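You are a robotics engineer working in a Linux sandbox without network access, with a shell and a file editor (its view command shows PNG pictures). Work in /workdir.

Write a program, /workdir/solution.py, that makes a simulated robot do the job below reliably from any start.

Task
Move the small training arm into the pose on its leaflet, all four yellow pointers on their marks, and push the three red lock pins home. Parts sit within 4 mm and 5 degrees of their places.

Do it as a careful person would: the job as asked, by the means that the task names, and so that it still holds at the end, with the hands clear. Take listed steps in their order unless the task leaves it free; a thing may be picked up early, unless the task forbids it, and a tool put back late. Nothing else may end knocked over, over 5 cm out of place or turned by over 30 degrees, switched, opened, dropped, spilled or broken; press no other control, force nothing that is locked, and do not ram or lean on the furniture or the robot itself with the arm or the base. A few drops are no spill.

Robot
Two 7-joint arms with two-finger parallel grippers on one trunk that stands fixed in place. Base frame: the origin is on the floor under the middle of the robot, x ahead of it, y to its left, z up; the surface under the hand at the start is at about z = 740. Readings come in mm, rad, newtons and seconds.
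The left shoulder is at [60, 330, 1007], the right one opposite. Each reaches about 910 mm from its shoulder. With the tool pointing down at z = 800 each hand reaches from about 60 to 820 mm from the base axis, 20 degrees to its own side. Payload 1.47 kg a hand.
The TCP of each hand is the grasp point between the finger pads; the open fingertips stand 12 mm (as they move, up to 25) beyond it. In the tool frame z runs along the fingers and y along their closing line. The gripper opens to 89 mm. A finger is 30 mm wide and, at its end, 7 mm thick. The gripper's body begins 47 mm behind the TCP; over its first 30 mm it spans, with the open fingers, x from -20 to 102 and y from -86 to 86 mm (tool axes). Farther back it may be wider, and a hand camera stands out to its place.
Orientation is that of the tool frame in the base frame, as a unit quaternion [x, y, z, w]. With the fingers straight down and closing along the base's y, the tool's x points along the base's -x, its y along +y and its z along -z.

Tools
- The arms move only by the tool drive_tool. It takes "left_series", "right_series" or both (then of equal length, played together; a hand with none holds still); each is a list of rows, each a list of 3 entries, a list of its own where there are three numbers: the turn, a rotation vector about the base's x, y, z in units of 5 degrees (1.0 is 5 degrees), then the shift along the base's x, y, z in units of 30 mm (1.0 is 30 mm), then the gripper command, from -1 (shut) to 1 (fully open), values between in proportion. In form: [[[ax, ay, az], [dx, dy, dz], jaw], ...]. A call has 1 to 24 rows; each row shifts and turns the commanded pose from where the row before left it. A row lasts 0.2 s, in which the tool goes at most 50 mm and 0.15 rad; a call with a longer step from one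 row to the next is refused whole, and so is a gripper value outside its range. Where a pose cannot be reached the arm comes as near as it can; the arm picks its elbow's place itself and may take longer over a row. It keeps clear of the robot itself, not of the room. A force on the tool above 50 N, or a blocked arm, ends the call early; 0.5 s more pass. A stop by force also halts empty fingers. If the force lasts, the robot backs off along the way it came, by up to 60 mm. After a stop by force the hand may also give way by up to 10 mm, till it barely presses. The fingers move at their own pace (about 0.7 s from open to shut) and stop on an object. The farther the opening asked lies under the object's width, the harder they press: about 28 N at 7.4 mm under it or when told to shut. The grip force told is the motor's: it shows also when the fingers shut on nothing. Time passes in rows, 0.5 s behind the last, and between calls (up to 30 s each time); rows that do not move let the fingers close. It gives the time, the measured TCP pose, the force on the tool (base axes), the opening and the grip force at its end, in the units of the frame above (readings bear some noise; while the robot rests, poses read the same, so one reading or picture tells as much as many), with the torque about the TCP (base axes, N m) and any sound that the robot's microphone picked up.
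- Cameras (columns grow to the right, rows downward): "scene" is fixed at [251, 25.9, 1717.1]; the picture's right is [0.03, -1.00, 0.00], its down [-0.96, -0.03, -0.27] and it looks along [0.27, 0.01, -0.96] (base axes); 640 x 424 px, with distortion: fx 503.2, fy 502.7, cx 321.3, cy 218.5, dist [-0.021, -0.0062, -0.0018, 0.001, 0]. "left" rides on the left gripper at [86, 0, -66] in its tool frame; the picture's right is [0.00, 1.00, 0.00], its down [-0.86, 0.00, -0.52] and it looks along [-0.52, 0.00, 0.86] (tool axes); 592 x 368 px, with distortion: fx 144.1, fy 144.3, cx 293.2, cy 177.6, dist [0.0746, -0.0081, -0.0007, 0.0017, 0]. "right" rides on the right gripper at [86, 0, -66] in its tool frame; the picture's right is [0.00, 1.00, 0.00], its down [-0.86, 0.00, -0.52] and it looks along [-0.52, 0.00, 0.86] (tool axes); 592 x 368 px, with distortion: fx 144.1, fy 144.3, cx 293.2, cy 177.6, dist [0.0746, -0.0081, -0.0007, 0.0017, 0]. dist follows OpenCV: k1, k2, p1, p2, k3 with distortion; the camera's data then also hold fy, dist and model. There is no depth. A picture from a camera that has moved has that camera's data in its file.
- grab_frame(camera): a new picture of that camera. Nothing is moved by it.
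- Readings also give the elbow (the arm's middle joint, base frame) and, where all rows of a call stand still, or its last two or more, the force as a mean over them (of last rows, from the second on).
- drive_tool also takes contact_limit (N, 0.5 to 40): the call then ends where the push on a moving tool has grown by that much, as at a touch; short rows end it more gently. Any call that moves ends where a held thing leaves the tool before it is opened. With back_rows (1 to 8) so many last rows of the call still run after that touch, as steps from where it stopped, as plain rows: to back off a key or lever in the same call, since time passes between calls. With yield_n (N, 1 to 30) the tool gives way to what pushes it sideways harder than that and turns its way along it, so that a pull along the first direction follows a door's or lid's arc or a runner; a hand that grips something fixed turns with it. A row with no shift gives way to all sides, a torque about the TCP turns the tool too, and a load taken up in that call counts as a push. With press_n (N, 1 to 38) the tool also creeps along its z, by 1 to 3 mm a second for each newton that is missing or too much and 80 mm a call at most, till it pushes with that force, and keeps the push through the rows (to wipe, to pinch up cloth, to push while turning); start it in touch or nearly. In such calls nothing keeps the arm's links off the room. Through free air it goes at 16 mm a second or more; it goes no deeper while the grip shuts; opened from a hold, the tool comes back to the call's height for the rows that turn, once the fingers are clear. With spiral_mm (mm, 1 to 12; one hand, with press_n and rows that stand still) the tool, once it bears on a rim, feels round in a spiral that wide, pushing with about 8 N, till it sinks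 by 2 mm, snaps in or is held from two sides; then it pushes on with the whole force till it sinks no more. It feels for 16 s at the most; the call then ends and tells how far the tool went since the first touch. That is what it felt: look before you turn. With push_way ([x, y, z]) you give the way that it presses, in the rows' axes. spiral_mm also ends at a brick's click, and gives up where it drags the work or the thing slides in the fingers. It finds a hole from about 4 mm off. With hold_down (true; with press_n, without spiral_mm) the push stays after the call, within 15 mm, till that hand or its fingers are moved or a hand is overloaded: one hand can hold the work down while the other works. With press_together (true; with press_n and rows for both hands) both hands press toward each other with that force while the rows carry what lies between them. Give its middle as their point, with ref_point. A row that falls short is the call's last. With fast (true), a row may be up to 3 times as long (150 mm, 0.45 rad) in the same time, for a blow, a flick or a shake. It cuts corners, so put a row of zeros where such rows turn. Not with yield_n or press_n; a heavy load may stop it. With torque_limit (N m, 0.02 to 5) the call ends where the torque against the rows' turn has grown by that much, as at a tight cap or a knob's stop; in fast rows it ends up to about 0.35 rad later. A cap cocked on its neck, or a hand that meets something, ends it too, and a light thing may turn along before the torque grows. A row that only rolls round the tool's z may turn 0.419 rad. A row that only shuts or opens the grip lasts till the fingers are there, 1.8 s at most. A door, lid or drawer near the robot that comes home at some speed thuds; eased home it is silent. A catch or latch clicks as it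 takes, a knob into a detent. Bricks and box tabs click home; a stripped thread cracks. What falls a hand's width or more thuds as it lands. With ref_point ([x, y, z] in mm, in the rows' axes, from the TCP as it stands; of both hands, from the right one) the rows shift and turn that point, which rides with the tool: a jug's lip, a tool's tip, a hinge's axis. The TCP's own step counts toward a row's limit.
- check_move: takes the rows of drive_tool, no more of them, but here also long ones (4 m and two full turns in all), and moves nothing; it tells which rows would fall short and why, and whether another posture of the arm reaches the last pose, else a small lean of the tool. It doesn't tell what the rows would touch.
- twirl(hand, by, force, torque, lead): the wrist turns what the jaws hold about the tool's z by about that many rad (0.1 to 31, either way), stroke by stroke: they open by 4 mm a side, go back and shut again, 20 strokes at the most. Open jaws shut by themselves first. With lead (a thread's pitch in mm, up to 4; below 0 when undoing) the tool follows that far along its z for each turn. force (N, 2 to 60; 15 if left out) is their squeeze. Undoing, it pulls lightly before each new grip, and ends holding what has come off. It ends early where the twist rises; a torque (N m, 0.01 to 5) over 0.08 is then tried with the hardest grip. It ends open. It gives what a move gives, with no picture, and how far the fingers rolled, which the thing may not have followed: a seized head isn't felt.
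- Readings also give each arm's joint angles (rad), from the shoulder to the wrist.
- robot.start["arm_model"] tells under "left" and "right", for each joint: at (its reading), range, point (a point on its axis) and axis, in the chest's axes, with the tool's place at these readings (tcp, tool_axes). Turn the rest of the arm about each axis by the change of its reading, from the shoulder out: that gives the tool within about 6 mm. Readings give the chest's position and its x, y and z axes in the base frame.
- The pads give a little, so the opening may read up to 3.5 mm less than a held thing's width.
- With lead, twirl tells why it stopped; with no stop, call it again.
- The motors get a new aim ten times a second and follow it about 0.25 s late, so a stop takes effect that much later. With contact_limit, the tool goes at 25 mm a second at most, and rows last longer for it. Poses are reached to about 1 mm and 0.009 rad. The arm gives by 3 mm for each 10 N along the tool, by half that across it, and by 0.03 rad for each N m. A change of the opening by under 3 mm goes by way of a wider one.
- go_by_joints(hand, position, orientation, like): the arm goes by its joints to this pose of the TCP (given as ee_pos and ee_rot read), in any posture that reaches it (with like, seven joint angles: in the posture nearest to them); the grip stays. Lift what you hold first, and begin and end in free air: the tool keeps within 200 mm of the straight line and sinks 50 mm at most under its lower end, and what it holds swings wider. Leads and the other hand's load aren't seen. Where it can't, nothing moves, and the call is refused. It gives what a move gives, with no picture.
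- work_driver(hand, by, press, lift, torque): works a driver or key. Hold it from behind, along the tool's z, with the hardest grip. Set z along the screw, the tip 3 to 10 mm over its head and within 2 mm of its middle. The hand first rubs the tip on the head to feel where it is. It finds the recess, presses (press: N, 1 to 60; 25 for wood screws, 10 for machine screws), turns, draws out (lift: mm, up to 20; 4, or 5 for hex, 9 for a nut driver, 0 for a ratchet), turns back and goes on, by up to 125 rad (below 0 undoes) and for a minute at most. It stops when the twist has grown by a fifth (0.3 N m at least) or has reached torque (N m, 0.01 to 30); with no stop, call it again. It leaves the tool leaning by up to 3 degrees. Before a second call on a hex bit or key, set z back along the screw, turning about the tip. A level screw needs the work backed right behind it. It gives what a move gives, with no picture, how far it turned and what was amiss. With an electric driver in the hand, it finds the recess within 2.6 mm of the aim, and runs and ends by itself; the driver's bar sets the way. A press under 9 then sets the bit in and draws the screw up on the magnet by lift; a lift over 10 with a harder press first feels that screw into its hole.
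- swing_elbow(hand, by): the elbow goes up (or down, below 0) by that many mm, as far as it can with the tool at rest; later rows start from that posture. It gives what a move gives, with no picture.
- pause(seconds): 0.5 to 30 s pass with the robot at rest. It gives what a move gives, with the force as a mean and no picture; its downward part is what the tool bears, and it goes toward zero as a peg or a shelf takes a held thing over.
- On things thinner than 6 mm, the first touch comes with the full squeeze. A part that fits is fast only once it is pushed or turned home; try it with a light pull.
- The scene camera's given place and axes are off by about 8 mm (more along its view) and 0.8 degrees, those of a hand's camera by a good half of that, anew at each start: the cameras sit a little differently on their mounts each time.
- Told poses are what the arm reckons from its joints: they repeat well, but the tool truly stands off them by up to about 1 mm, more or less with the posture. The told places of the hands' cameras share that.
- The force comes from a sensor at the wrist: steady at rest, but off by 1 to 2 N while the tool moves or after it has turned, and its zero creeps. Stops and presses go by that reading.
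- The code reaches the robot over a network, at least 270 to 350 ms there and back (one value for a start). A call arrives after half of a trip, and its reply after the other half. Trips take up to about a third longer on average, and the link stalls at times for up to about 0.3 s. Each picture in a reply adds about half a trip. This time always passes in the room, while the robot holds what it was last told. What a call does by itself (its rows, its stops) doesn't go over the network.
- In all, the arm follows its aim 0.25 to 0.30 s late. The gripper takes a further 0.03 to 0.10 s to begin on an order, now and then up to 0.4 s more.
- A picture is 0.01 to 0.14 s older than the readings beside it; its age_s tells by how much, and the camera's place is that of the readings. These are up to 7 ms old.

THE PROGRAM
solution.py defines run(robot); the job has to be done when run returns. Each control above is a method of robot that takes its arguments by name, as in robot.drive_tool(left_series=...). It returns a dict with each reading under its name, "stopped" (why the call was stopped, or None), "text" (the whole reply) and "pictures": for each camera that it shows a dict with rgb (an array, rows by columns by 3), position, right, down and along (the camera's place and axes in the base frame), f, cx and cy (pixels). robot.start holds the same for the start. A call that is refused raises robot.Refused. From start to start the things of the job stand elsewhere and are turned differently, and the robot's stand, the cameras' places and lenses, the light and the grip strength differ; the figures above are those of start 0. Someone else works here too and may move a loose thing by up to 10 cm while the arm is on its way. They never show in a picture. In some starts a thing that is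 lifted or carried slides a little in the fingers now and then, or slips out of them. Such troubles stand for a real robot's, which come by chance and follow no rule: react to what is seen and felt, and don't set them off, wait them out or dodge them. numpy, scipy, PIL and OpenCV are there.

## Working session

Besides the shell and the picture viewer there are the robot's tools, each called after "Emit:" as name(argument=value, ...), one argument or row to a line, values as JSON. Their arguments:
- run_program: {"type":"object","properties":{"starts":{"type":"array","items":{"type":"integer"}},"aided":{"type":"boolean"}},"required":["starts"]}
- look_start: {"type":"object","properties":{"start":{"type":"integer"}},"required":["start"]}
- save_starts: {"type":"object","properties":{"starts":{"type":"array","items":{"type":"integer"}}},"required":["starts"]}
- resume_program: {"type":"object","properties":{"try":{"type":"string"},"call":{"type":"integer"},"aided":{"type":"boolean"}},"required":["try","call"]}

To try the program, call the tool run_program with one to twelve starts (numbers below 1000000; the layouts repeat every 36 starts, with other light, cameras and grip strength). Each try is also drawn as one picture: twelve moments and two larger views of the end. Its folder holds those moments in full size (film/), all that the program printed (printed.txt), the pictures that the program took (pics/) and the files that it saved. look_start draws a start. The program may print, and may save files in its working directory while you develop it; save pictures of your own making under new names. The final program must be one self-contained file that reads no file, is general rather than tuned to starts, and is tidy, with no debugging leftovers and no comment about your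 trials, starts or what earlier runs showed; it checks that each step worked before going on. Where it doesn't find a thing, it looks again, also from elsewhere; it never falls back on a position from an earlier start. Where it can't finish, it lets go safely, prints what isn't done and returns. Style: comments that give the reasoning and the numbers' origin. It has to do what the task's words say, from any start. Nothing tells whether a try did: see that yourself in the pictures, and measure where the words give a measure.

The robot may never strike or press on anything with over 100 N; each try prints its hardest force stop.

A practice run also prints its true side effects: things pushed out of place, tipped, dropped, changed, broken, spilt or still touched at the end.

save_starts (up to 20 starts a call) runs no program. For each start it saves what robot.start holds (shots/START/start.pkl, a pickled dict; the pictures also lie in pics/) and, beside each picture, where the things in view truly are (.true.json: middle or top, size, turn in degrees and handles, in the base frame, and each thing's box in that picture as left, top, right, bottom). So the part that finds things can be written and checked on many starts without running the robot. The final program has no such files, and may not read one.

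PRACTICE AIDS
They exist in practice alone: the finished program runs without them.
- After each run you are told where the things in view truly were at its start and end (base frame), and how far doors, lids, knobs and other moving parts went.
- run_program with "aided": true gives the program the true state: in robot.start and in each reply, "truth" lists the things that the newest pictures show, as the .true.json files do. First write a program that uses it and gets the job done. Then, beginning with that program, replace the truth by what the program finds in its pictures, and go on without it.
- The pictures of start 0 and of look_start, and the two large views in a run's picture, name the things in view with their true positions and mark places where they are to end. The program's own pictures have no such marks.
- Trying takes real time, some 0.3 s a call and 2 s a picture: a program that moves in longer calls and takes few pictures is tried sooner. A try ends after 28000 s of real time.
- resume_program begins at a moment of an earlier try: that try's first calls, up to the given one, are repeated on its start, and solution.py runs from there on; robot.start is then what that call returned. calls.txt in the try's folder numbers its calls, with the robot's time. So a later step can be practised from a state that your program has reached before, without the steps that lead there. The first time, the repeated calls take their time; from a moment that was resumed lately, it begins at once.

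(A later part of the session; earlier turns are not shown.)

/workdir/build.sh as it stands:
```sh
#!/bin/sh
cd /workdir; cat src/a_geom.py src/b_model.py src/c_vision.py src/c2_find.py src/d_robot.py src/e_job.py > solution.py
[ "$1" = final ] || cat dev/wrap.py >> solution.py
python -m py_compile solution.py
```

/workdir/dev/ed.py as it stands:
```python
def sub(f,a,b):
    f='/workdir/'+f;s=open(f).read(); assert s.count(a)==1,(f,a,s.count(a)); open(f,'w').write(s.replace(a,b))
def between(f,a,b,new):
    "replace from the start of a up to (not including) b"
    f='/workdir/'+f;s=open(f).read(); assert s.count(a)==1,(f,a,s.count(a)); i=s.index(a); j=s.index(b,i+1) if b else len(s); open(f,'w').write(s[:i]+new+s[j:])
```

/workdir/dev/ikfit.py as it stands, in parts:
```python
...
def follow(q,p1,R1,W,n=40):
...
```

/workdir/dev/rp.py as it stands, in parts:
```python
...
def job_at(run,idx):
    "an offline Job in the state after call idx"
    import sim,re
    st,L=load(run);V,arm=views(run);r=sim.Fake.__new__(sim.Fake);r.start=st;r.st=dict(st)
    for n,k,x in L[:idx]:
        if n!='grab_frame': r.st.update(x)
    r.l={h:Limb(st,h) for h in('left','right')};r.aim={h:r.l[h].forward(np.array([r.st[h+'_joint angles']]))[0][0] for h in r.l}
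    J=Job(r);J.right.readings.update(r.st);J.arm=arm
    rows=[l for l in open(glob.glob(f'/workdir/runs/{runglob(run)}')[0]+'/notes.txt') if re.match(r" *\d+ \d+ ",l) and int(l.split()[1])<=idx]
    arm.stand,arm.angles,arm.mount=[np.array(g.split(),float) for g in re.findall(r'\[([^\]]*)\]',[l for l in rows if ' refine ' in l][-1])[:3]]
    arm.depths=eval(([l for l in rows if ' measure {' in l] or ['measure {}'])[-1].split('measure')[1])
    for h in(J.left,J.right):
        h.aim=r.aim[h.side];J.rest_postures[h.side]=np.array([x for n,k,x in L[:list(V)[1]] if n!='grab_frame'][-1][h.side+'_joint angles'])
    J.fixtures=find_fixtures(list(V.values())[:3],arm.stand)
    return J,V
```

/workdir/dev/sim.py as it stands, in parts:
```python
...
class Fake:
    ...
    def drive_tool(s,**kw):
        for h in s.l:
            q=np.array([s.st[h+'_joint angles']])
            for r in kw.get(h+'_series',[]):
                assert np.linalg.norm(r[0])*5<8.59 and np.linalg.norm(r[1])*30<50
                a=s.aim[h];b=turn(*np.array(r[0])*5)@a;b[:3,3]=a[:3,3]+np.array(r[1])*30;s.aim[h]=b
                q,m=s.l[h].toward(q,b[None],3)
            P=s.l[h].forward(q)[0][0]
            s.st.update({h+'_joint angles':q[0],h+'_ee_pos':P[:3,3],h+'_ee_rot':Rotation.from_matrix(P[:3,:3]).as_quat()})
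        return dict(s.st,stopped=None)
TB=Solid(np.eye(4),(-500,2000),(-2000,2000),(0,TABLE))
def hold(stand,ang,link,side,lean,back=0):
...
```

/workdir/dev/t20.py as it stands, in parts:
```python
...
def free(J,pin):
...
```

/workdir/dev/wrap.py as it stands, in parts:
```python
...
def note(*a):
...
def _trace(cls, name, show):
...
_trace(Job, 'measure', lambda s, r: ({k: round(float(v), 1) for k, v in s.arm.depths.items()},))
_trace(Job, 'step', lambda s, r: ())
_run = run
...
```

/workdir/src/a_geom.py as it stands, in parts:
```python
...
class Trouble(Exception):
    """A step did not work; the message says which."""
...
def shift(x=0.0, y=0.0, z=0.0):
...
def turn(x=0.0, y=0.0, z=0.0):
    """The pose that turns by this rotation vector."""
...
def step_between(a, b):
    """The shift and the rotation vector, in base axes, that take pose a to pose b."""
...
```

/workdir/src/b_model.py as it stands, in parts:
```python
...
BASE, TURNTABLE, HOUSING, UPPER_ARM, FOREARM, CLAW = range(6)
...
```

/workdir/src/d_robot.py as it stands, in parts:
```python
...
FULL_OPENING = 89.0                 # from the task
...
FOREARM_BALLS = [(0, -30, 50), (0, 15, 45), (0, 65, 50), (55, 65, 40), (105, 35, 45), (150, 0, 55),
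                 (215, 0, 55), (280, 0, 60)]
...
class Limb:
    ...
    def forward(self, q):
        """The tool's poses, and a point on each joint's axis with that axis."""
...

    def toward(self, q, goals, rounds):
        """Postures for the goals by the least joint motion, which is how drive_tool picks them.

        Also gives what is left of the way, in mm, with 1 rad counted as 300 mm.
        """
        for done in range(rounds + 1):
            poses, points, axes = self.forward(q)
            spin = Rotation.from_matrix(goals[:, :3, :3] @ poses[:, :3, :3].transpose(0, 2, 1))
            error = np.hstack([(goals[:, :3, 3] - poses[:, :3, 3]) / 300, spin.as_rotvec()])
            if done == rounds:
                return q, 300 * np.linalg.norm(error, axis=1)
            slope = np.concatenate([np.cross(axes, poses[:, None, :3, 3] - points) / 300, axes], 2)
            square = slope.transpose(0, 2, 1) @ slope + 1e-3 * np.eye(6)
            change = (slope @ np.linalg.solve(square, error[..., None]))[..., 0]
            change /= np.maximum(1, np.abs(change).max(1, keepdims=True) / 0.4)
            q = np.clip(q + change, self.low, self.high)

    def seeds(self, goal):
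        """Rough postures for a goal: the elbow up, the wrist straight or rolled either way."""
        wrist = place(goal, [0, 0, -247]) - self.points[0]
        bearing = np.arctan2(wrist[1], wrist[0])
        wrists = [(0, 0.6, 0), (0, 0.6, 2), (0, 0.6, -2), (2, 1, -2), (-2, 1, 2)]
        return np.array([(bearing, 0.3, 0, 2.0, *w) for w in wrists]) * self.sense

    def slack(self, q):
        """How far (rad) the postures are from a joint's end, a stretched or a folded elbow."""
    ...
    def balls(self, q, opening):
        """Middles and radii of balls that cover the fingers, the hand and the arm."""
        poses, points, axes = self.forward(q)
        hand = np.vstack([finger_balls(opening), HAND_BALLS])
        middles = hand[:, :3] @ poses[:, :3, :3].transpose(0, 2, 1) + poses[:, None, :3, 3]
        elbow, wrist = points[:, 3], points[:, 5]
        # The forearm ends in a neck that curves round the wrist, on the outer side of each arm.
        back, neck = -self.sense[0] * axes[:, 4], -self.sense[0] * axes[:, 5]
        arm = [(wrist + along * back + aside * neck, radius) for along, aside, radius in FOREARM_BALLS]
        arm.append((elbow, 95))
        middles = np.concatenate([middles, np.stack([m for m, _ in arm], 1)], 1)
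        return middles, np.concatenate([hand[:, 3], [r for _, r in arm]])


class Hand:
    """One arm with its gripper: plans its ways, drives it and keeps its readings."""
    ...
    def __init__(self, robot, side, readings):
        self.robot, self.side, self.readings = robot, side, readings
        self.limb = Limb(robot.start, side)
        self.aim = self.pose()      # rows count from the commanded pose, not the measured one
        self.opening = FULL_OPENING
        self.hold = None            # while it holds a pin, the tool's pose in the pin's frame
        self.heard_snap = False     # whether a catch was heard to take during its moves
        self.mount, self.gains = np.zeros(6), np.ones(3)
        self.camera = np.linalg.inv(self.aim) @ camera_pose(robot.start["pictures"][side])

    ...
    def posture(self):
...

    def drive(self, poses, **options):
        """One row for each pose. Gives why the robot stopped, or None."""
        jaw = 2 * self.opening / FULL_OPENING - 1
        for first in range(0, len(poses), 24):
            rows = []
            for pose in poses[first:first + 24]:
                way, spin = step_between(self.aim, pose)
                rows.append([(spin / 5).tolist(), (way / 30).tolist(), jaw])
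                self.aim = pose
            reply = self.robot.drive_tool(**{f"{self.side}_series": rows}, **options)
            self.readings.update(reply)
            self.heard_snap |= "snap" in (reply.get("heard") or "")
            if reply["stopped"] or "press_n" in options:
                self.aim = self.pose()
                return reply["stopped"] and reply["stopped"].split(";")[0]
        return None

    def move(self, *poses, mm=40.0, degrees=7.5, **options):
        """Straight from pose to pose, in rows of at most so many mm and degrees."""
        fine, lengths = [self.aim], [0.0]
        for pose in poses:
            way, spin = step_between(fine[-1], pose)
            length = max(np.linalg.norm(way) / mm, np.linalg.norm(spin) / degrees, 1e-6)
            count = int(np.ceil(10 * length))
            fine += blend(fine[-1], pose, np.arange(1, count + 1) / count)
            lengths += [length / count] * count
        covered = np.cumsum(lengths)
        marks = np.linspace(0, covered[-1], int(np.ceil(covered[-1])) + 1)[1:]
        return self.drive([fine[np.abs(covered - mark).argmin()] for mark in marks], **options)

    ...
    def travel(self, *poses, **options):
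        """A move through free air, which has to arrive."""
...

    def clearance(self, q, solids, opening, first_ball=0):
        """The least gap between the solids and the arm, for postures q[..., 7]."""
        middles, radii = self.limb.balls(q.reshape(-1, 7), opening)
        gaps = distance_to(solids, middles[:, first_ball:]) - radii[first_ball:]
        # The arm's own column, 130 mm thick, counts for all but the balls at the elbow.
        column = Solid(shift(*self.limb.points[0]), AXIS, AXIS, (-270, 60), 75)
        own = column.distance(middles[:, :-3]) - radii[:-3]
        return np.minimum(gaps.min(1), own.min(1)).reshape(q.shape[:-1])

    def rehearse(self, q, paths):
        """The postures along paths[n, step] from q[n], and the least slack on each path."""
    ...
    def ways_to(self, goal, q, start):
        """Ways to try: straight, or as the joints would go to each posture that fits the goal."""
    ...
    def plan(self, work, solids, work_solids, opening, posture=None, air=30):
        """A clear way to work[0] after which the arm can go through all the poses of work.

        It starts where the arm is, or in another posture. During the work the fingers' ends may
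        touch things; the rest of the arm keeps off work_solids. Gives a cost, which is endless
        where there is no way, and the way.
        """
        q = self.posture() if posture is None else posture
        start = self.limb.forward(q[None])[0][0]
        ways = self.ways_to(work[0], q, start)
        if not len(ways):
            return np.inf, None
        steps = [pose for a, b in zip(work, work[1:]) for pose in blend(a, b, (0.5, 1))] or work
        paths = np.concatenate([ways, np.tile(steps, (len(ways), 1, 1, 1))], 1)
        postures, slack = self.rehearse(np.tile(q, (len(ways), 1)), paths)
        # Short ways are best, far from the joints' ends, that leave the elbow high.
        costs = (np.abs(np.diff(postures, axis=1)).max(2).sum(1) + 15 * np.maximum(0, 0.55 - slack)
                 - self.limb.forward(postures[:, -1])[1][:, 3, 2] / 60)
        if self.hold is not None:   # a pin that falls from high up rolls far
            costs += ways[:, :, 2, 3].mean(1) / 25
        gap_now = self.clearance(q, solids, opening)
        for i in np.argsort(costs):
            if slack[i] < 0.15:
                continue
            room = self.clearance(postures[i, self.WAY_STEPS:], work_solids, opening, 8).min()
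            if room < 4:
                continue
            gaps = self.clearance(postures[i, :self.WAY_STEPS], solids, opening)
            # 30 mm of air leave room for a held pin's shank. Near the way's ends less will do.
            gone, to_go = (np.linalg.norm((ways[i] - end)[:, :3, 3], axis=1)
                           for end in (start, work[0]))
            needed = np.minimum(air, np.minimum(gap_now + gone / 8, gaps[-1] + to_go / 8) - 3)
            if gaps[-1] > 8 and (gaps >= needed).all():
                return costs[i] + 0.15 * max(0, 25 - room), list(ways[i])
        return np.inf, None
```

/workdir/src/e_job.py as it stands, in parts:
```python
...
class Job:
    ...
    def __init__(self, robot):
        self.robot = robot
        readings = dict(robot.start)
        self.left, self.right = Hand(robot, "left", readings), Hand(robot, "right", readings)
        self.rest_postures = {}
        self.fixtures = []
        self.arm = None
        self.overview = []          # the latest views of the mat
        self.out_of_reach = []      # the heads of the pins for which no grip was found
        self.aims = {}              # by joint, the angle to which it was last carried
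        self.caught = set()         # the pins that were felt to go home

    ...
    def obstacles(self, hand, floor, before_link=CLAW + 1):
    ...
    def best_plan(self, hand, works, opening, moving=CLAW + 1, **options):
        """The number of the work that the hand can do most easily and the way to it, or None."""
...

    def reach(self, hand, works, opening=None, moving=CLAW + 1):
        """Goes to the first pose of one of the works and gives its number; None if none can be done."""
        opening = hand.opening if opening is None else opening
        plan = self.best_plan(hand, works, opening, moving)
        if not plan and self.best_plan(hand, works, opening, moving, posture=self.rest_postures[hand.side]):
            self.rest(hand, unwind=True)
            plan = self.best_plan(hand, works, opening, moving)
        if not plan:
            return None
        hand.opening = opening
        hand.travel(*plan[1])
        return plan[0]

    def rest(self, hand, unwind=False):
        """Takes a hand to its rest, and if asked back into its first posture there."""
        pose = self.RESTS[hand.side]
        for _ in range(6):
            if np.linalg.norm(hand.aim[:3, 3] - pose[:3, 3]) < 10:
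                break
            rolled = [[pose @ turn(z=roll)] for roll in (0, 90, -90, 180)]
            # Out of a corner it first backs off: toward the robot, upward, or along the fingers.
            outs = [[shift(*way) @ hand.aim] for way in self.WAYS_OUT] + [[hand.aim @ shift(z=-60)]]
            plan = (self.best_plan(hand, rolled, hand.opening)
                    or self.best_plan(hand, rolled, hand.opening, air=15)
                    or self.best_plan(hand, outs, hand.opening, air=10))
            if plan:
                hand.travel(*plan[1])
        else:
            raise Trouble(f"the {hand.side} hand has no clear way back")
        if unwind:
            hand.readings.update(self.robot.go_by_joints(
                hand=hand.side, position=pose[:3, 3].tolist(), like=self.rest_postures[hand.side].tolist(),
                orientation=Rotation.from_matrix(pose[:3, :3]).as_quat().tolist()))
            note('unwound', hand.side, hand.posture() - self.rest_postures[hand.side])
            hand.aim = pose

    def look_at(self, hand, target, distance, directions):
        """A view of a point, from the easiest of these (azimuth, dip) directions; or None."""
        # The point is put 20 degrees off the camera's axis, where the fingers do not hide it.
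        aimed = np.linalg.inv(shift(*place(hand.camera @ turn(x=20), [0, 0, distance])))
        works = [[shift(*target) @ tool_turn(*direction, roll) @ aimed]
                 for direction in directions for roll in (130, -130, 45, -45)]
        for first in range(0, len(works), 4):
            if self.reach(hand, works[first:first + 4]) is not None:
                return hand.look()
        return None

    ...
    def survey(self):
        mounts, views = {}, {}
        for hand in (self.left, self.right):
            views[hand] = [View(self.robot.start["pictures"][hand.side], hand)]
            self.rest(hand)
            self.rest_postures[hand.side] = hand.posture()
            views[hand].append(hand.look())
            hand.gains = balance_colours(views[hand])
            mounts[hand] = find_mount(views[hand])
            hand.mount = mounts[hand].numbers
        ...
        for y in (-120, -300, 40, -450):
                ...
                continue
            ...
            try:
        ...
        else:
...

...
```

```bash
cd /workdir/dev && export OMP_NUM_THREADS=1 && cut -c1-210 ../runs/021_start23/notes.txt | sed 's/  */ /g' | head -120
```

```text
 11 6 refine 3 True 0.75 [ 725.6 -214.8 -1. -0.3] [ 40. 43.2 -96.2 45.7] [ 1. -2.5 10.8 -0.1 -0.1 -0.3] [40.0, 43.0, -96.0, 45.0]
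 27 12 refine 3 True 0.79 [ 724.3 -212.6 0.8 -0.1] [ 40. 43.4 -96. 45.4] [ 0.6 -2.6 10.2 -0. 0.1 -0.4] [40.0, 43.0, -96.0, 45.0]
 27 12 measure {}
 43 17 close [633.1 -32.1 748. ] right True
 43 17 find_pin [617.4 -29.6 748. ] 176.42
 43 17 pick right 8 False
 48 18 pick left 8 False
 54 19 grip right 48.0 20.0 [622.7 -8.6 840.9] 0.0
 54 20 seen (array([-0.3, 5.1, 0. ]), np.float64(2.8)) True
 57 22 seen (array([-0.8, 1. , 0. ]), np.float64(-0.3)) True
 62 24 touch 2.68
 67 27 pick right 6 True
 79 34 lay_down [443. -47.9 748. ] 120.0
 91 39 find_pin
 96 41 refine 1 True 0.64 [ 724.9 -212.3 1.2 -0.2] [ 40.5 43.5 -96. 45.4] [ 0.5 -2.8 10.2 -0. 0.2 -0.4] [40.0, 43.0, -96.0, 45.0]
 109 48 refine 1 True 0.75 [ 725.3 -212.5 1.6 -0.1] [ -0.2 43.4 -96. 45.4] [ 0.5 -2.8 10.2 -0. 0.2 -0.4] [-0.7, 42.9, -96.1, 44.9]
 109 48 turn_joint 0 0.0
 117 51 refine 1 True 0.84 [ 724.7 -213.7 0.7 -0.1] [ -0.5 43.5 -96.2 45.2] [ 0.5 -3. 10.3 -0. 0.2 -0.4] [-0.7, 42.9, -96.1, 44.9]
 128 58 refine 1 True 0.84 [ 725.1 -213.4 1.1 -0.1] [ -0.6 74.4 -96. 45.1] [ 0.5 -2.9 10.2 0. 0.2 -0.4] [-0.8, 74.1, -96.2, 44.8]
 128 58 turn_joint 1 75.0
 132 60 refine 1 True 0.82 [ 725.3 -213.8 1.3 -0.1] [ -0.6 74.4 -96.2 45.3] [ 0.5 -3. 10.2 0. 0.2 -0.4] [-0.8, 74.1, -96.2, 44.8]
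 144 67 refine 1 True 0.9 [ 725.3 -213.7 1.5 -0.1] [ -0.6 74.5 -50.6 44.7] [ 0.5 -2.9 10.2 0. 0.2 -0.4] [-0.8, 74.2, -50.6, 44.8]
 144 67 turn_joint 2 -50.0
 150 69 refine 1 True 0.93 [ 725.4 -213.6 1.7 -0.1] [ -0.5 74.5 -50.5 44.6] [ 0.5 -2.9 10.2 0. 0.2 -0.4] [-0.8, 74.2, -50.6, 44.8]
 168 77 refine 1 True 0.88 [ 724.9 -213.6 1. -0.1] [ -0.6 74.2 -50.4 -59. ] [ 0.5 -3. 10.2 0. 0.2 -0.4] [-0.6, 74.0, -50.3, -59.7]
 168 77 turn_joint 3 -60.0
 168 77 step
 194 86 refine 3 True 0.81 [ 725.3 -212.6 0.8 -0.1] [ -0.5 74.3 -50.4 -59.4] [ 0.6 -3. 10.3 0. 0.1 -0.4] [-0.6, 74.0, -50.3, -59.7]
 194 86 measure {}
 204 90 close [436.6 -65.4 748. ] right True
 204 90 find_pin [430.4 -53.3 748. ] 119.21
 208 91 grip right 16.0 15.0 [446.1 -81.3 841.5] 0.0
 208 92 seen (array([1.8, 0.2, 0. ]), np.float64(1.1)) True
 211 94 seen (array([ 0.1, -0.7, 0. ]), np.float64(-0.7)) True
 216 96 touch 1.5
 220 99 pick right 1 True
 226 101 held [-2.9 0.7 1.2]
 226 101 refine 1 True 0.7 [ 725.2 -212.6 1.8 -0.1] [ -0.4 74.3 -50.2 -59.4] [ 0.6 -2.9 10.2 0. 0.1 -0.4] [-0.6, 74.0, -50.3, -59.7]
 232 103 in [-8. 0.8 0.4]
 236 104 ['heard: snap']
 236 104 pushed 12 [5.3 2. 0.4]
 241 107 insert turntable None
 241 107 step
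 251 113 refine 3 True 0.84 [ 725.3 -212.9 1.5 -0.1] [ 0.1 74.2 -50.4 -59.7] [ 0.7 -2.9 10.1 0. 0.1 -0.4] [0.1, 73.9, -50.5, -59.8]
 251 113 measure {'turntable': 2.7}
 258 117 close [575.1 30.2 748. ] right True
 258 117 find_pin [573.1 15.5 748. ] -102.11
 261 118 grip right 16.0 15.0 [579.8 46.9 841.5] 0.0
 261 119 seen (array([ 2.4, -1.8, 0. ]), np.float64(-1.5)) True
 265 121 seen (array([0.8, 0.1, 0. ]), np.float64(0.6)) True
 269 123 touch 2.0
 273 126 pick right 1 True
 283 129 held [-2.2 -2.6 -0.8]
 283 129 refine 1 True 0.77 [ 725.3 -212.9 1.6 -0.1] [ 0.3 74.3 -50.5 -60.1] [ 0.7 -2.9 10.1 0. 0.1 -0.4] [0.1, 73.9, -50.5, -59.8]
 289 131 in [-7.7 -0.6 0.2]
 292 132 ['heard: snap']
 292 132 pushed 12 [ 2.2 -0.5 0.1]
 297 135 insert shoulder None
 297 135 step
 309 141 refine 3 True 0.73 [ 724.7 -212.6 0.6 -0. ] [ 0.1 74.2 -50.9 -59.5] [ 0.7 -2.9 10.1 0.1 0.1 -0.4] [0.0, 73.8, -50.6, -59.9]
 309 141 measure {'turntable': 1.9, 'shoulder': 0.9}
 317 145 close [594.9 200.4 748. ] right True
 317 145 find_pin [608.4 192.1 748. ] -28.08
 317 145 pick right 1 False
 317 145 pick right 8 False
 327 147 grip left 16.0 15.0 [580.1 207.2 841.5] 0.0
 327 148 seen (array([-5.5, -1.7, 0. ]), np.float64(1.6)) True
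 331 150 seen None False
 335 152 pick TROUBLE the pin is no longer where it was
 335 152 step TROUBLE the pin is no longer where it was
 350 159 refine 3 True 0.62 [ 724.7 -212.8 -0.4 -0. ] [ -0. 74.1 -51.2 -59. ] [ 0.7 -2.9 10.2 0.1 0.1 -0.4] [0.0, 73.8, -50.6, -59.9]
 350 159 measure {'turntable': -0.4, 'shoulder': -0.0}
 357 161 refine 1 True 0.89 [ 724.6 -212.9 -1.6 -0. ] [ -0.1 74.2 -51. -59.1] [ 0.7 -3. 10.2 0.1 0.1 -0.4] [0.0, 73.8, -50.6, -59.9]
 368 168 refine 1 True 0.9 [ 724.7 -213. -1.9 -0. ] [ -0.4 75.5 -50.2 -59.4] [ 0.7 -3. 10.2 0.1 0.1 -0.4] [-0.5, 75.2, -50.1, -60.0]
 368 168 turn_joint 2 -49.25
 368 168 step
 385 175 refine 3 True 0.77 [ 724.1 -212.4 -2.6 -0. ] [ -0.7 75.5 -50.4 -59.3] [ 0.7 -2.9 10.2 0.1 0.1 -0.4] [-0.5, 75.2, -50.1, -60.0]
 385 175 measure {'turntable': 2.8, 'shoulder': 0.9}
 395 179 close [535.8 192.9 748. ] right True
 395 179 find_pin [550.5 195.1 748. ] 6.0
 404 181 grip right 16.0 15.0 [518.5 191.8 841.5] 0.0
 404 182 seen (array([ 3.1, -0.5, 0. ]), np.float64(-0.1)) True
 407 184 seen (array([ 0.7, -0.5, 0. ]), np.float64(-0.0)) True
 412 186 touch 2.4
 416 189 pick right 1 True
 429 193 held [-4.4 -2.7 -0.1]
 429 193 refine 1 False 0.4 [ 724.1 -212.4 -2.6 -0. ] [ -0.7 75.5 -50.4 -59.3] [ 0.7 -2.9 10.2 0.1 0.1 -0.4] [-0.5, 75.2, -50.1, -60.0]
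 435 195 in [-14.8 -0.3 0. ]
 443 196 STOP stopped in row 2 (right hand): it sank and bears again, or is held from two sides; the commanded pose is now the measured one
 443 196 spiral [ 0. -3.4 4.5]
 445 197 pushed 12 [ 1.2 -3.3 4.3]
 447 198 ['heard: snap']
 447 198 pushed 18 [ 5.3 -3.1 4.6]
 452 201 insert elbow None
 452 201 step
 464 207 refine 3 True 0.82 [ 725.2 -212.5 0.4 -0. ] [ -0.2 75.3 -50.2 -60.3] [ 0.7 -2.9 10.2 0.1 0.1 -0.4] [-0.3, 74.9, -50.5, -60.2]
 464 207 measure {'turntable': 1.7, 'shoulder': 0.9, 'elbow': 1.0}
 464 207 step
 471 208 cpu 32.6
```

```bash
cd /workdir/dev && export OMP_NUM_THREADS=1 && python t28.py && python t29.py | cut -c1-150
```

```text
1678
[[  0.02   1.94   1.32]
 [  0.06   4.7    2.32]
 [  0.11   9.03   2.85]
 [  0.35  24.84   3.21]
 [  1.79 193.52   5.06]]
018_start20 87 r [  1.79 147.5    3.43   0.41   0.06   0.12  24.  ] [-1.57  1.14  1.32  2.71 -0.44 -0.49  0.32]
018_start6/ 149 r [  1.77 151.98   1.7    0.2    0.01   0.51  11.  ] [-1.72  0.2   1.79  2.14 -2.76 -0.12  0.23]
018_start20 168 r [  1.45 190.33   3.39   0.41   0.03   0.73  19.  ] [-1.57  1.75  1.54  1.71 -0.48  1.11 -1.44]
017_start4/ 172 r [ 1.44 17.8   1.09  0.29  0.01  0.6   5.  ] [ 1.57 -0.07 -0.92  2.43  1.08 -0.39  1.41]
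021_start23 156 r [  1.32 103.56   0.88   0.2    0.03   0.58   6.  ] [ 1.85  0.43 -1.55  2.2   1.9   0.23  0.74]
021_start14 241 r [ 0.83 50.6   1.38  0.33  0.01  0.47 15.  ] [-1.06 -0.3   1.66  2.09  1.82  0.01  0.79]
021_start17 129 r [  0.79 193.52   2.03   0.39   0.02   0.    15.  ] [ 0.75  1.26  0.51  0.39  2.02 -1.68  0.37]
017_start4/ 204 r [ 0.76  8.38  1.48  0.19  0.    0.77 12.  ] [ 1.66 -0.07 -0.8   2.07 -0.43  0.82  1.71]
018_start9/ 9 r [ 0.62 79.4   2.04  0.31  0.07  0.4  11.  ] [ 1.29 -0.22 -1.57  2.45 -1.65 -0.52 -1.38]
018_start9/ 166 r [ 0.49 61.86  2.37  0.19  0.01  0.51 19.  ] [-0.22 -0.76 -0.04  2.51  0.2   1.09  2.48]
017_start4/ 176 r [ 0.47 14.88  1.48  0.16  0.01  0.75 12.  ] [ 2.07 -0.12 -1.19  2.06 -0.51  0.84  1.77]
017_start19 110 r [ 0.46 15.44  1.61  0.08  0.02  1.01 24.  ] [ 1.23  0.17 -0.26  1.85  0.31  0.56 -0.72]
021_start23 138 r [ 0.46 45.48  1.09  0.26  0.03  0.55  6.  ] [ 1.09  0.01 -0.86  2.44 -0.18 -0.28  2.43]
017_start20 170 r [ 0.42 41.69  2.81  0.2   0.01  0.42 20.  ] [ 1.62 -0.65 -1.98  2.17 -0.28  0.45 -1.67]
017_start20 205 r [ 0.41 40.79  2.79  0.2   0.01  0.42 20.  ] [ 1.62 -0.66 -1.97  2.16 -0.32  0.45 -1.64]
020_start18 181 r [ 0.39 36.3   0.96  0.27  0.04  0.57  5.  ] [-0.76 -0.43  1.47  2.33  1.81 -0.08  1.07]
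017_start4/ 200 r [0.37 5.15 0.93 0.25 0.02 0.55 5.  ] [ 0.9  -0.05 -0.27  2.45  1.02 -0.36  1.49]
017_start20 240 r [ 0.35 34.33  2.81  0.2   0.01  0.42 20.  ] [ 1.64 -0.62 -2.    2.17 -0.21  0.43 -1.72]
017_start20 275 r [ 0.31 32.02  2.68  0.21  0.02  0.43 20.  ] [ 1.58 -0.72 -1.94  2.15 -0.41  0.47 -1.59]
020_start13 9 r [ 0.27  1.64  1.75  0.29  0.04  0.55 12.  ] [ 0.39  0.01 -0.73  2.45 -1.55 -0.73 -1.39]
017_start7/ 64 r [ 0.27 24.34  1.54  0.3   0.04  0.54  9.  ] [ 0.79 -0.47 -0.36  2.45 -0.41  0.74 -1.76]
021_start17 124 r [ 0.25 20.47  3.96  0.38  0.01  0.   24.  ] [ 0.24  1.13  1.81  1.17  1.61 -1.36 -3.06]
sv 0 51 11 [ 40.79 193.52]
sv 0.02 35 6 [ 29.81 190.33]
sv 0.04 41 2 [10.84 36.3 ]
sv 0.06 60 2 [  8.8 147.5]
sv 0.08 125 0 [ 5.76 28.01]
sv 0.12 198 0 [ 4.32 13.41]
sv 0.16 1168 0 [ 3.89 13.62]
step 0 1042 1 [ 3.51 15.44]
step 0.15 319 7 [  5.14 151.98]
step 0.2 127 3 [  6.22 103.56]
step 0.25 71 4 [ 6.37 45.48]
step 0.3 52 3 [16.32 79.4 ]
step 0.35 67 3 [ 20.79 193.52]
highest [1021.81 1119.37 1199.27 1512.53] nearest [218.16 333.86 371.16]
```

```bash
cd /workdir/dev && export OMP_NUM_THREADS=1 && cp -r ../src /tmp/src_ctx3 && python - <<'E'
from ed import *
f='src/d_robot.py'
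between(f,'    def toward(self','    def seeds(self','''    def slopes(self, q):
        """The tool's poses, and how each joint shifts and turns the tool; 300 mm count as 1 rad."""
        poses, points, axes = self.forward(q)
        shifts = np.cross(axes, poses[:, None, :3, 3] - points) / 300
        return poses, np.concatenate([shifts, axes], 2)

    def toward(self, q, goals, rounds):
        """Postures for the goals by the least joint motion, which is how drive_tool picks them.

        Also gives what is left of the way, in mm.
        """
        for done in range(rounds + 1):
            poses, slopes = self.slopes(q)
            spin = Rotation.from_matrix(goals[:, :3, :3] @ poses[:, :3, :3].transpose(0, 2, 1))
            error = np.hstack([(goals[:, :3, 3] - poses[:, :3, 3]) / 300, spin.as_rotvec()])
            if done == rounds:
                return q, 300 * np.linalg.norm(error, axis=1)
            square = slopes.transpose(0, 2, 1) @ slopes + 1e-3 * np.eye(6)
            change = (slopes @ np.linalg.solve(square, error[..., None]))[..., 0]
            change /= np.maximum(1, np.abs(change).max(1, keepdims=True) / 0.4)
            q = np.clip(q + change, self.low, self.high)

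    def agility(self, q):
        """How well the joints move the tool in its hardest direction: 0 where two of them line up."""
        slopes = self.slopes(q.reshape(-1, 7))[1]
        return np.linalg.svd(slopes, compute_uv=False)[:, -1].reshape(q.shape[:-1])

''')
sub(f,'''        arm = [(wrist + along * back + aside * neck, radius) for along, aside, radius in FOREARM_BALLS]
        arm.append((elbow, 95))
''','''        last_link = poses[:, :3, 3] - 235 * poses[:, :3, 2]
        arm = [((wrist + last_link) / 2, 48),
               *[(wrist + along * back + aside * neck, r) for along, aside, r in FOREARM_BALLS],
               (elbow, 95)]
''')
between(f,'    def drive(self','    def move(self','''    def drive(self, poses, **options):
        """One row for each pose. Gives why the robot stopped or what was amiss, or None."""
        jaw = 2 * self.opening / FULL_OPENING - 1
        for first in range(0, len(poses), 24):
            rows = []
            for pose in poses[first:first + 24]:
                way, spin = step_between(self.aim, pose)
                rows.append([(spin / 5).tolist(), (way / 30).tolist(), jaw])
                self.aim = pose
            reply = self.robot.drive_tool(**{f"{self.side}_series": rows}, **options)
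            self.readings.update(reply)
            self.heard_snap |= "snap" in (reply.get("heard") or "")
            amiss = [words for words in ("out of reach", "leant on") if words in reply["text"]]
            # After a stop, a press or a row that fell short, rows count from where the tool is.
            if reply["stopped"] or "press_n" in options or "out of reach" in amiss:
                self.aim = self.pose()
            if reply["stopped"] or amiss:
                return (reply["stopped"] or amiss[0]).split(";")[0]
        return None

''')
sub(f,'''    def clearance(self''','''    def follow(self, way, postures):
        """Drives a planned way. Ends early, with False, where the arm is not bent as rehearsed.

        That comes about where two joints nearly line up, so such a way is driven in short pieces.
        """
        piece = 5 if self.limb.agility(postures).min() < 0.08 else len(way)
        for first in range(0, len(way), piece):
            self.travel(*way[first:first + piece])
            if np.abs(self.posture() - postures[first + piece - 1]).max() > 0.2:
                return False
        return True

    def clearance(self''')
between(f,'        It starts where the arm is, or in another posture.','        q = self.posture() if','''        It starts where the arm is, or in another posture. During the work the fingers' ends may
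        touch things; the rest of the arm keeps off work_solids. Gives a cost, which is endless
        where there is no way, and the way's poses and postures.
        """
''')
between(f,'        # Short ways are best','        if self.hold is not None','''        # Short ways are best, with the joints far from their ends and from lining up, that leave
        # the elbow high and do not swing the hand far over the shoulders.
        costs = (np.abs(np.diff(postures, axis=1)).max(2).sum(1)
                 + 15 * np.maximum(0, 0.55 - slack)
                 + 15 * np.maximum(0, 0.11 - self.limb.agility(postures)).sum(1)
                 - self.limb.forward(postures[:, -1])[1][:, 3, 2] / 60
                 + np.maximum(0, ways[:, :, 2, 3].max(1) - 1150) / 30)
''')
sub(f,'''                return costs[i] + 0.15 * max(0, 25 - room), list(ways[i])''','''                cost = costs[i] + 0.15 * max(0, 25 - room)
                return cost, (ways[i], postures[i, :self.WAY_STEPS])''')
f='src/e_job.py'
between(f,'    def reach(self','    def rest(self','''    def reach(self, hand, works, opening=None, moving=CLAW + 1):
        """Goes to the first pose of one of the works and gives its number; None if none can be done."""
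        task = hand, works, hand.opening if opening is None else opening, moving
        for _ in range(4):
            plan = self.best_plan(*task)
            if not plan and self.best_plan(*task, posture=self.rest_postures[hand.side]):
                self.rest(hand, unwind=True)
                plan = self.best_plan(*task)
            if not plan:
                return None
            hand.opening = task[2]
            if hand.follow(*plan[1]):
                return plan[0]
        return None

''')
sub(f,'''            if plan:
                hand.travel(*plan[1])''','''            if plan:
                hand.follow(*plan[1])''')
E
cat > t30.py <<'E'
from rp import *
import sim
for run,idx in (('21.17',124),('21.17',129),('21.17',128),('21.15',59)):
    J,V=job_at(run,idx)
    print(run,idx,J.right.posture())
    try:
        t=time.time();J.rest(J.right);print(' ok',J.right.posture(),time.time()-t)
    except Trouble as e: print(' ',e)
E
sed -i 's/return dict(s.st,stopped=None)/return dict(s.st,stopped=None,text="")/' sim.py; python t30.py
```

```text
21.17 124 [ 0.24  1.13  1.81  1.17  1.61 -1.36 -3.06]
  the right hand has no clear way back
21.17 129 [ 0.75  1.26  0.51  0.39  2.02 -1.68  0.37]
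  the right hand has no clear way back
21.17 128 [-0.01  0.66  1.01  1.98  1.59 -1.07  0.14]
 ok [-1.96  0.62  2.23  2.03  2.64 -1.18  0.05] 0.2576873302459717
21.15 59 [ 0.32  1.33  0.82  0.92 -0.62  0.68 -0.51]
 ok [-1.15 -0.94  0.56  2.44  0.76  1.42  1.96] 0.3155250549316406
```

```bash
cd /workdir/dev && export OMP_NUM_THREADS=1 && cat > t31.py <<'E'
from rp import *
for run,idx in (('21.17',124),('21.17',129)):
    J,V=job_at(run,idx);h=J.right;q=h.posture();start=h.limb.forward(q[None])[0][0];S=J.obstacles(h,30)
    print(run,idx,q,h.limb.slack(q),h.clearance(q,S,h.opening))
    for goal in [J.RESTS['right']@turn(z=r) for r in (0,90,-90,180)]+[shift(*w)@h.aim for w in J.WAYS_OUT]:
        ways=h.ways_to(goal,q,start)
        if not len(ways): print('none');continue
        P,sl=h.rehearse(np.tile(q,(len(ways),1)),ways)
        g=h.clearance(P,S,h.opening)
        k=np.argsort(-sl)[:4];print(len(ways),sl[k],g[k].min(1),h.limb.slack(P[k[0]])[::3])
E
python t31.py
```

```text
21.17 124 [ 0.24  1.13  1.81  1.17  1.61 -1.36 -3.06] -0.010669999999999735 188.2019755268322
14 [-1. -1. -1. -1.] [ 76.37 169.23  78.14 189.69] [0.   0.22 0.49 0.59 0.64 0.48 0.13 0.   0.   0.  ]
14 [-1. -1. -1. -1.] [112.67 115.83 116.59 119.17] [0.   0.03 0.06 0.   0.   0.   0.   0.   0.   0.  ]
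14 [-1. -1. -1. -1.] [76.27 76.2  77.67 77.62] [0.   0.16 0.45 0.61 0.71 0.61 0.31 0.06 0.   0.  ]
21 [-1. -1. -1. -1.] [80.57 78.71 76.1  77.29] [0.   0.09 0.25 0.35 0.21 0.   0.   0.07 0.12 0.07]
21 [0.16 0.16 0.11 0.11] [128.06 127.82 157.02 157.02] [0.01 0.08 0.15 0.21 0.19 0.17 0.16 0.16 0.17 0.18]
21 [0.27 0.23 0.22 0.22] [ 97.95  -8.22 129.24 127.76] [0.03 0.19 0.36 0.43 0.53 0.5  0.31 0.27 0.33 0.34]
14 [-1. -1. -1. -1.] [ 42.25 187.76  54.55 191.29] [ 0.    0.09  0.27  0.45  0.45  0.03  0.    0.   -0.26 -0.24]
14 [-1. -1. -1. -1.] [-10.72 123.11  -9.59 123.39] [0.   0.1  0.31 0.52 0.59 0.36 0.   0.   0.   0.  ]
28 [0.21 0.2  0.12 0.11] [184.83 181.32 192.33 192.32] [0.01 0.08 0.15 0.2  0.22 0.21 0.2  0.2  0.21 0.23]
21.17 129 [ 0.75  1.26  0.51  0.39  2.02 -1.68  0.37] -0.10899999999999999 79.67236740203931
14 [-1. -1. -1. -1.] [-227.41 -241.41 -133.02 -241.03] [-0.11 -0.11 -0.25 -0.47 -0.55 -0.55 -0.55 -0.55 -0.55 -0.55]
14 [-1. -1. -1. -1.] [  12.28 -241.61   43.75 -240.34] [-0.1  -0.07  0.06  0.42  0.74  1.08  1.13  0.85  0.64  0.52]
14 [-1. -1. -1. -1.] [-227.52 -238.96   34.59 -237.2 ] [-0.11 -0.1  -0.24 -0.47 -0.55 -0.55 -0.55 -0.55 -0.55 -0.55]
21 [-1. -1. -1. -1.] [-228.14 -228.58 -227.21 -108.96] [-0.11 -0.08 -0.24 -0.47 -0.55 -0.55 -0.55 -0.55 -0.55 -0.55]
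14 [-1. -1. -1. -1.] [   8.38 -187.26   34.4    77.84] [-0.1  -0.05  0.04  0.28  0.57  0.77  0.96  1.15  0.84  0.66]
14 [-1. -1. -1. -1.] [   7.33 -192.9    27.77   77.82] [-0.1  -0.05  0.05  0.3   0.59  0.81  1.01  1.22  0.94  0.76]
14 [-1. -1. -1. -1.] [-9.78 74.52 19.78 72.18] [-0.1  -0.05  0.    0.2   0.46  0.58  0.71  0.86  0.69  0.5 ]
14 [-1. -1. -1. -1.] [ 1.01 77.24 20.68 76.64] [-0.1  -0.05  0.    0.19  0.45  0.57  0.7   0.84  0.88  0.7 ]
14 [-1. -1. -1. -1.] [  -0.9  -201.79   28.12   77.59] [-0.1  -0.05  0.07  0.33  0.63  0.88  1.1   1.12  0.76  0.57]
```

```bash
cd /workdir/dev && export OMP_NUM_THREADS=1 && python - <<'E'
from ed import *
f='src/d_robot.py'
sub(f,'''        self.opening = FULL_OPENING
''','''        self.unwound = self.aim, self.posture()     # a pose and a posture with no joint wound up
        self.opening = FULL_OPENING
''')
sub(f,'''    def clearance(self''','''    def unwind(self, solids):
        """Goes by the joints into the unwound posture. Gives False if that swing is not free."""
        pose, posture = self.unwound
        swing = np.linspace(self.posture(), posture, self.WAY_STEPS)
        if self.clearance(swing, solids, self.opening).min() < 30:
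            return False
        try:
            self.readings.update(self.robot.go_by_joints(
                hand=self.side, position=pose[:3, 3].tolist(), like=posture.tolist(),
                orientation=Rotation.from_matrix(pose[:3, :3]).as_quat().tolist()))
        except self.robot.Refused:
            return False
        self.aim = self.pose()
        return True

    def clearance(self''')
f='src/e_job.py'
sub(f,"        self.rest_postures = {}\n","")
sub(f,"            self.rest_postures[hand.side] = hand.posture()\n","            hand.unwound = hand.aim, hand.posture()\n")
sub(f,'''            if not plan and self.best_plan(*task, posture=self.rest_postures[hand.side]):
                self.rest(hand, unwind=True)
''','''            if not plan and self.best_plan(*task, posture=hand.unwound[1]):
                self.rest(hand)
                hand.unwind(self.obstacles(hand, 30))
''')
between(f,'    def rest(self','    def look_at(self','''    def rest(self, hand):
        """Takes a hand to its rest. Out of a corner it first backs off, by any way that is clear."""
        pose = self.RESTS[hand.side]
        rolled = [[pose @ turn(z=roll)] for roll in (0, 90, -90, 180)]
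        for _ in range(8):
            if np.linalg.norm(hand.aim[:3, 3] - pose[:3, 3]) < 10:
                return
            plan = (self.best_plan(hand, rolled, hand.opening)
                    or self.best_plan(hand, rolled, hand.opening, air=15))
            if not plan and not hand.unwind(self.obstacles(hand, 30)):
                outs = [shift(*way) @ hand.aim for way in self.WAYS_OUT] + [hand.aim @ shift(z=-60)]
                plan = self.best_plan(hand, [[out] for out in outs], hand.opening, air=10)
            if plan:
                hand.follow(*plan[1])
        raise Trouble(f"the {hand.side} hand has no clear way back")

''')
sub('dev/rp.py',"J.rest_postures[h.side]=np.array([x for n,k,x in L[:list(V)[1]] if n!='grab_frame'][-1][h.side+'_joint angles'])","q=np.array([x for n,k,x in L[:list(V)[1]] if n!='grab_frame'][-1][h.side+'_joint angles']);h.unwound=h.limb.forward(q[None])[0][0],q")
sub('dev/sim.py',"TB=Solid","""    Refused=KeyError
    def go_by_joints(s,hand,position,orientation,like):
        print('  by joints',position,orientation,like);s.st.update({hand+'_joint angles':np.array(like),hand+'_ee_pos':position,hand+'_ee_rot':orientation});s.aim[hand]=s.l[hand].forward(np.array([like]))[0][0]
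        return dict(s.st,stopped=None,text='')
TB=Solid""")
sub('dev/wrap.py',"_trace(Job, 'step'","_trace(Hand, 'unwind', lambda s, r, *a: (s.side, r, s.posture() - s.unwound[1]))\n_follow = Hand.follow\ndef _fo(s, w, p):\n    r = _follow(s, w, p)\n    if not r: note('STRAYED', s.side, s.posture(), s.aim[:3, 3])\n    return r\nHand.follow = _fo\n_trace(Job, 'step'")
sub('dev/sm.py',"HACK|","HACK|STRAYED|unwind|")
E
python t30.py
```

```text
21.17 124 [ 0.24  1.13  1.81  1.17  1.61 -1.36 -3.06]
  by joints [389.00214312405745, -379.7046945527782, 1059.823328848596] [0.5647668366092333, 0.8064135084090348, 0.1455343012639483, 0.09775193541534326] [0.288, -0.84, -0.41, 2.505, -0.182, 1.107, -1.909]
 ok [ 0.29 -0.84 -0.41  2.5  -0.18  1.11 -1.91] 0.42116880416870117
21.17 129 [ 0.75  1.26  0.51  0.39  2.02 -1.68  0.37]
  the right hand has no clear way back
21.17 128 [-0.01  0.66  1.01  1.98  1.59 -1.07  0.14]
 ok [-1.96  0.62  2.23  2.03  2.64 -1.18  0.05] 0.290557861328125
21.15 59 [ 0.32  1.33  0.82  0.92 -0.62  0.68 -0.51]
 ok [-1.15 -0.94  0.56  2.44  0.76  1.42  1.96] 0.298215389251709
```

```bash
cd /workdir/dev && export OMP_NUM_THREADS=1 && cat > t31.py <<'E'
from rp import *
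for run,idx in (('21.17',129),):
    J,V=job_at(run,idx);h=J.right;q=h.posture();start=h.limb.forward(q[None])[0][0];S=J.obstacles(h,30)
    print(h.clearance(np.linspace(q,h.unwound[1],30),S,h.opening))
    for goal in [shift(*w)@h.aim for w in J.WAYS_OUT[:2]]:
        ways=h.ways_to(goal,q,start)
        Q=np.tile(q,(len(ways),1));M=[];D=[]
        for s in range(30):
            b=Q;Q,m=h.limb.toward(Q,ways[:,s],2);M.append(m);D.append(np.abs(Q-b).max(1))
        print(np.array(M).T[:4,:18].round(),np.array(D).max(0))
E
python t31.py
```

```text
[ 79.67  49.5   46.94  25.73  23.19  63.16  89.3  121.86 160.59 201.29 232.5  243.98 257.46 260.74 265.43 271.45 278.65 287.02 282.28 274.23 265.89 257.26 248.28 238.9  228.99 218.39 206.87 194.23
 180.34 161.61]
[[  4.   0.   0.   0.   0.   0.   1.   0.   0.   0.   0.   0.   1.   1.   1.   1.   1.   0.]
 [  8.  10.  14.  18.  23.  28.  33.  39.  45.  51.  57.  63.  68.  74.  82.  93. 106. 121.]
 [  4.   2.   3.   7.   9.  11.  14.  16.  18.  19.  19.  18.  25.  28.  20.   1.   1.   0.]
 [  7.  11.  17.  23.  30.  36.  42.  48.  53.  57.  59.  56.  47.  41.  36.  31.  27.  22.]] [0.31 0.1  0.69 0.1  0.62 0.18 0.75 0.21 0.79 0.41 0.8  0.28 0.36 0.63]
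[[  4.   0.   0.   0.   0.   0.   1.   0.   0.   0.   0.   0.   1.   1.   1.   1.   1.   0.]
 [  8.  10.  14.  18.  23.  27.  32.  37.  42.  47.  52.  56.  66.  81. 101. 125. 156. 190.]
 [  4.   2.   3.   7.   9.  11.  13.  14.  14.  14.  13.  13.  17.  34.  48. 119. 156.  10.]
 [  7.  11.  16.  22.  27.  31.  35.  36.  31.  22.  18.  14.  10.   6.   2.   0.   0.   0.]] [0.3  0.1  0.66 0.1  0.54 0.18 0.73 0.21 0.76 0.27 0.68 0.42 0.36 0.61]
```

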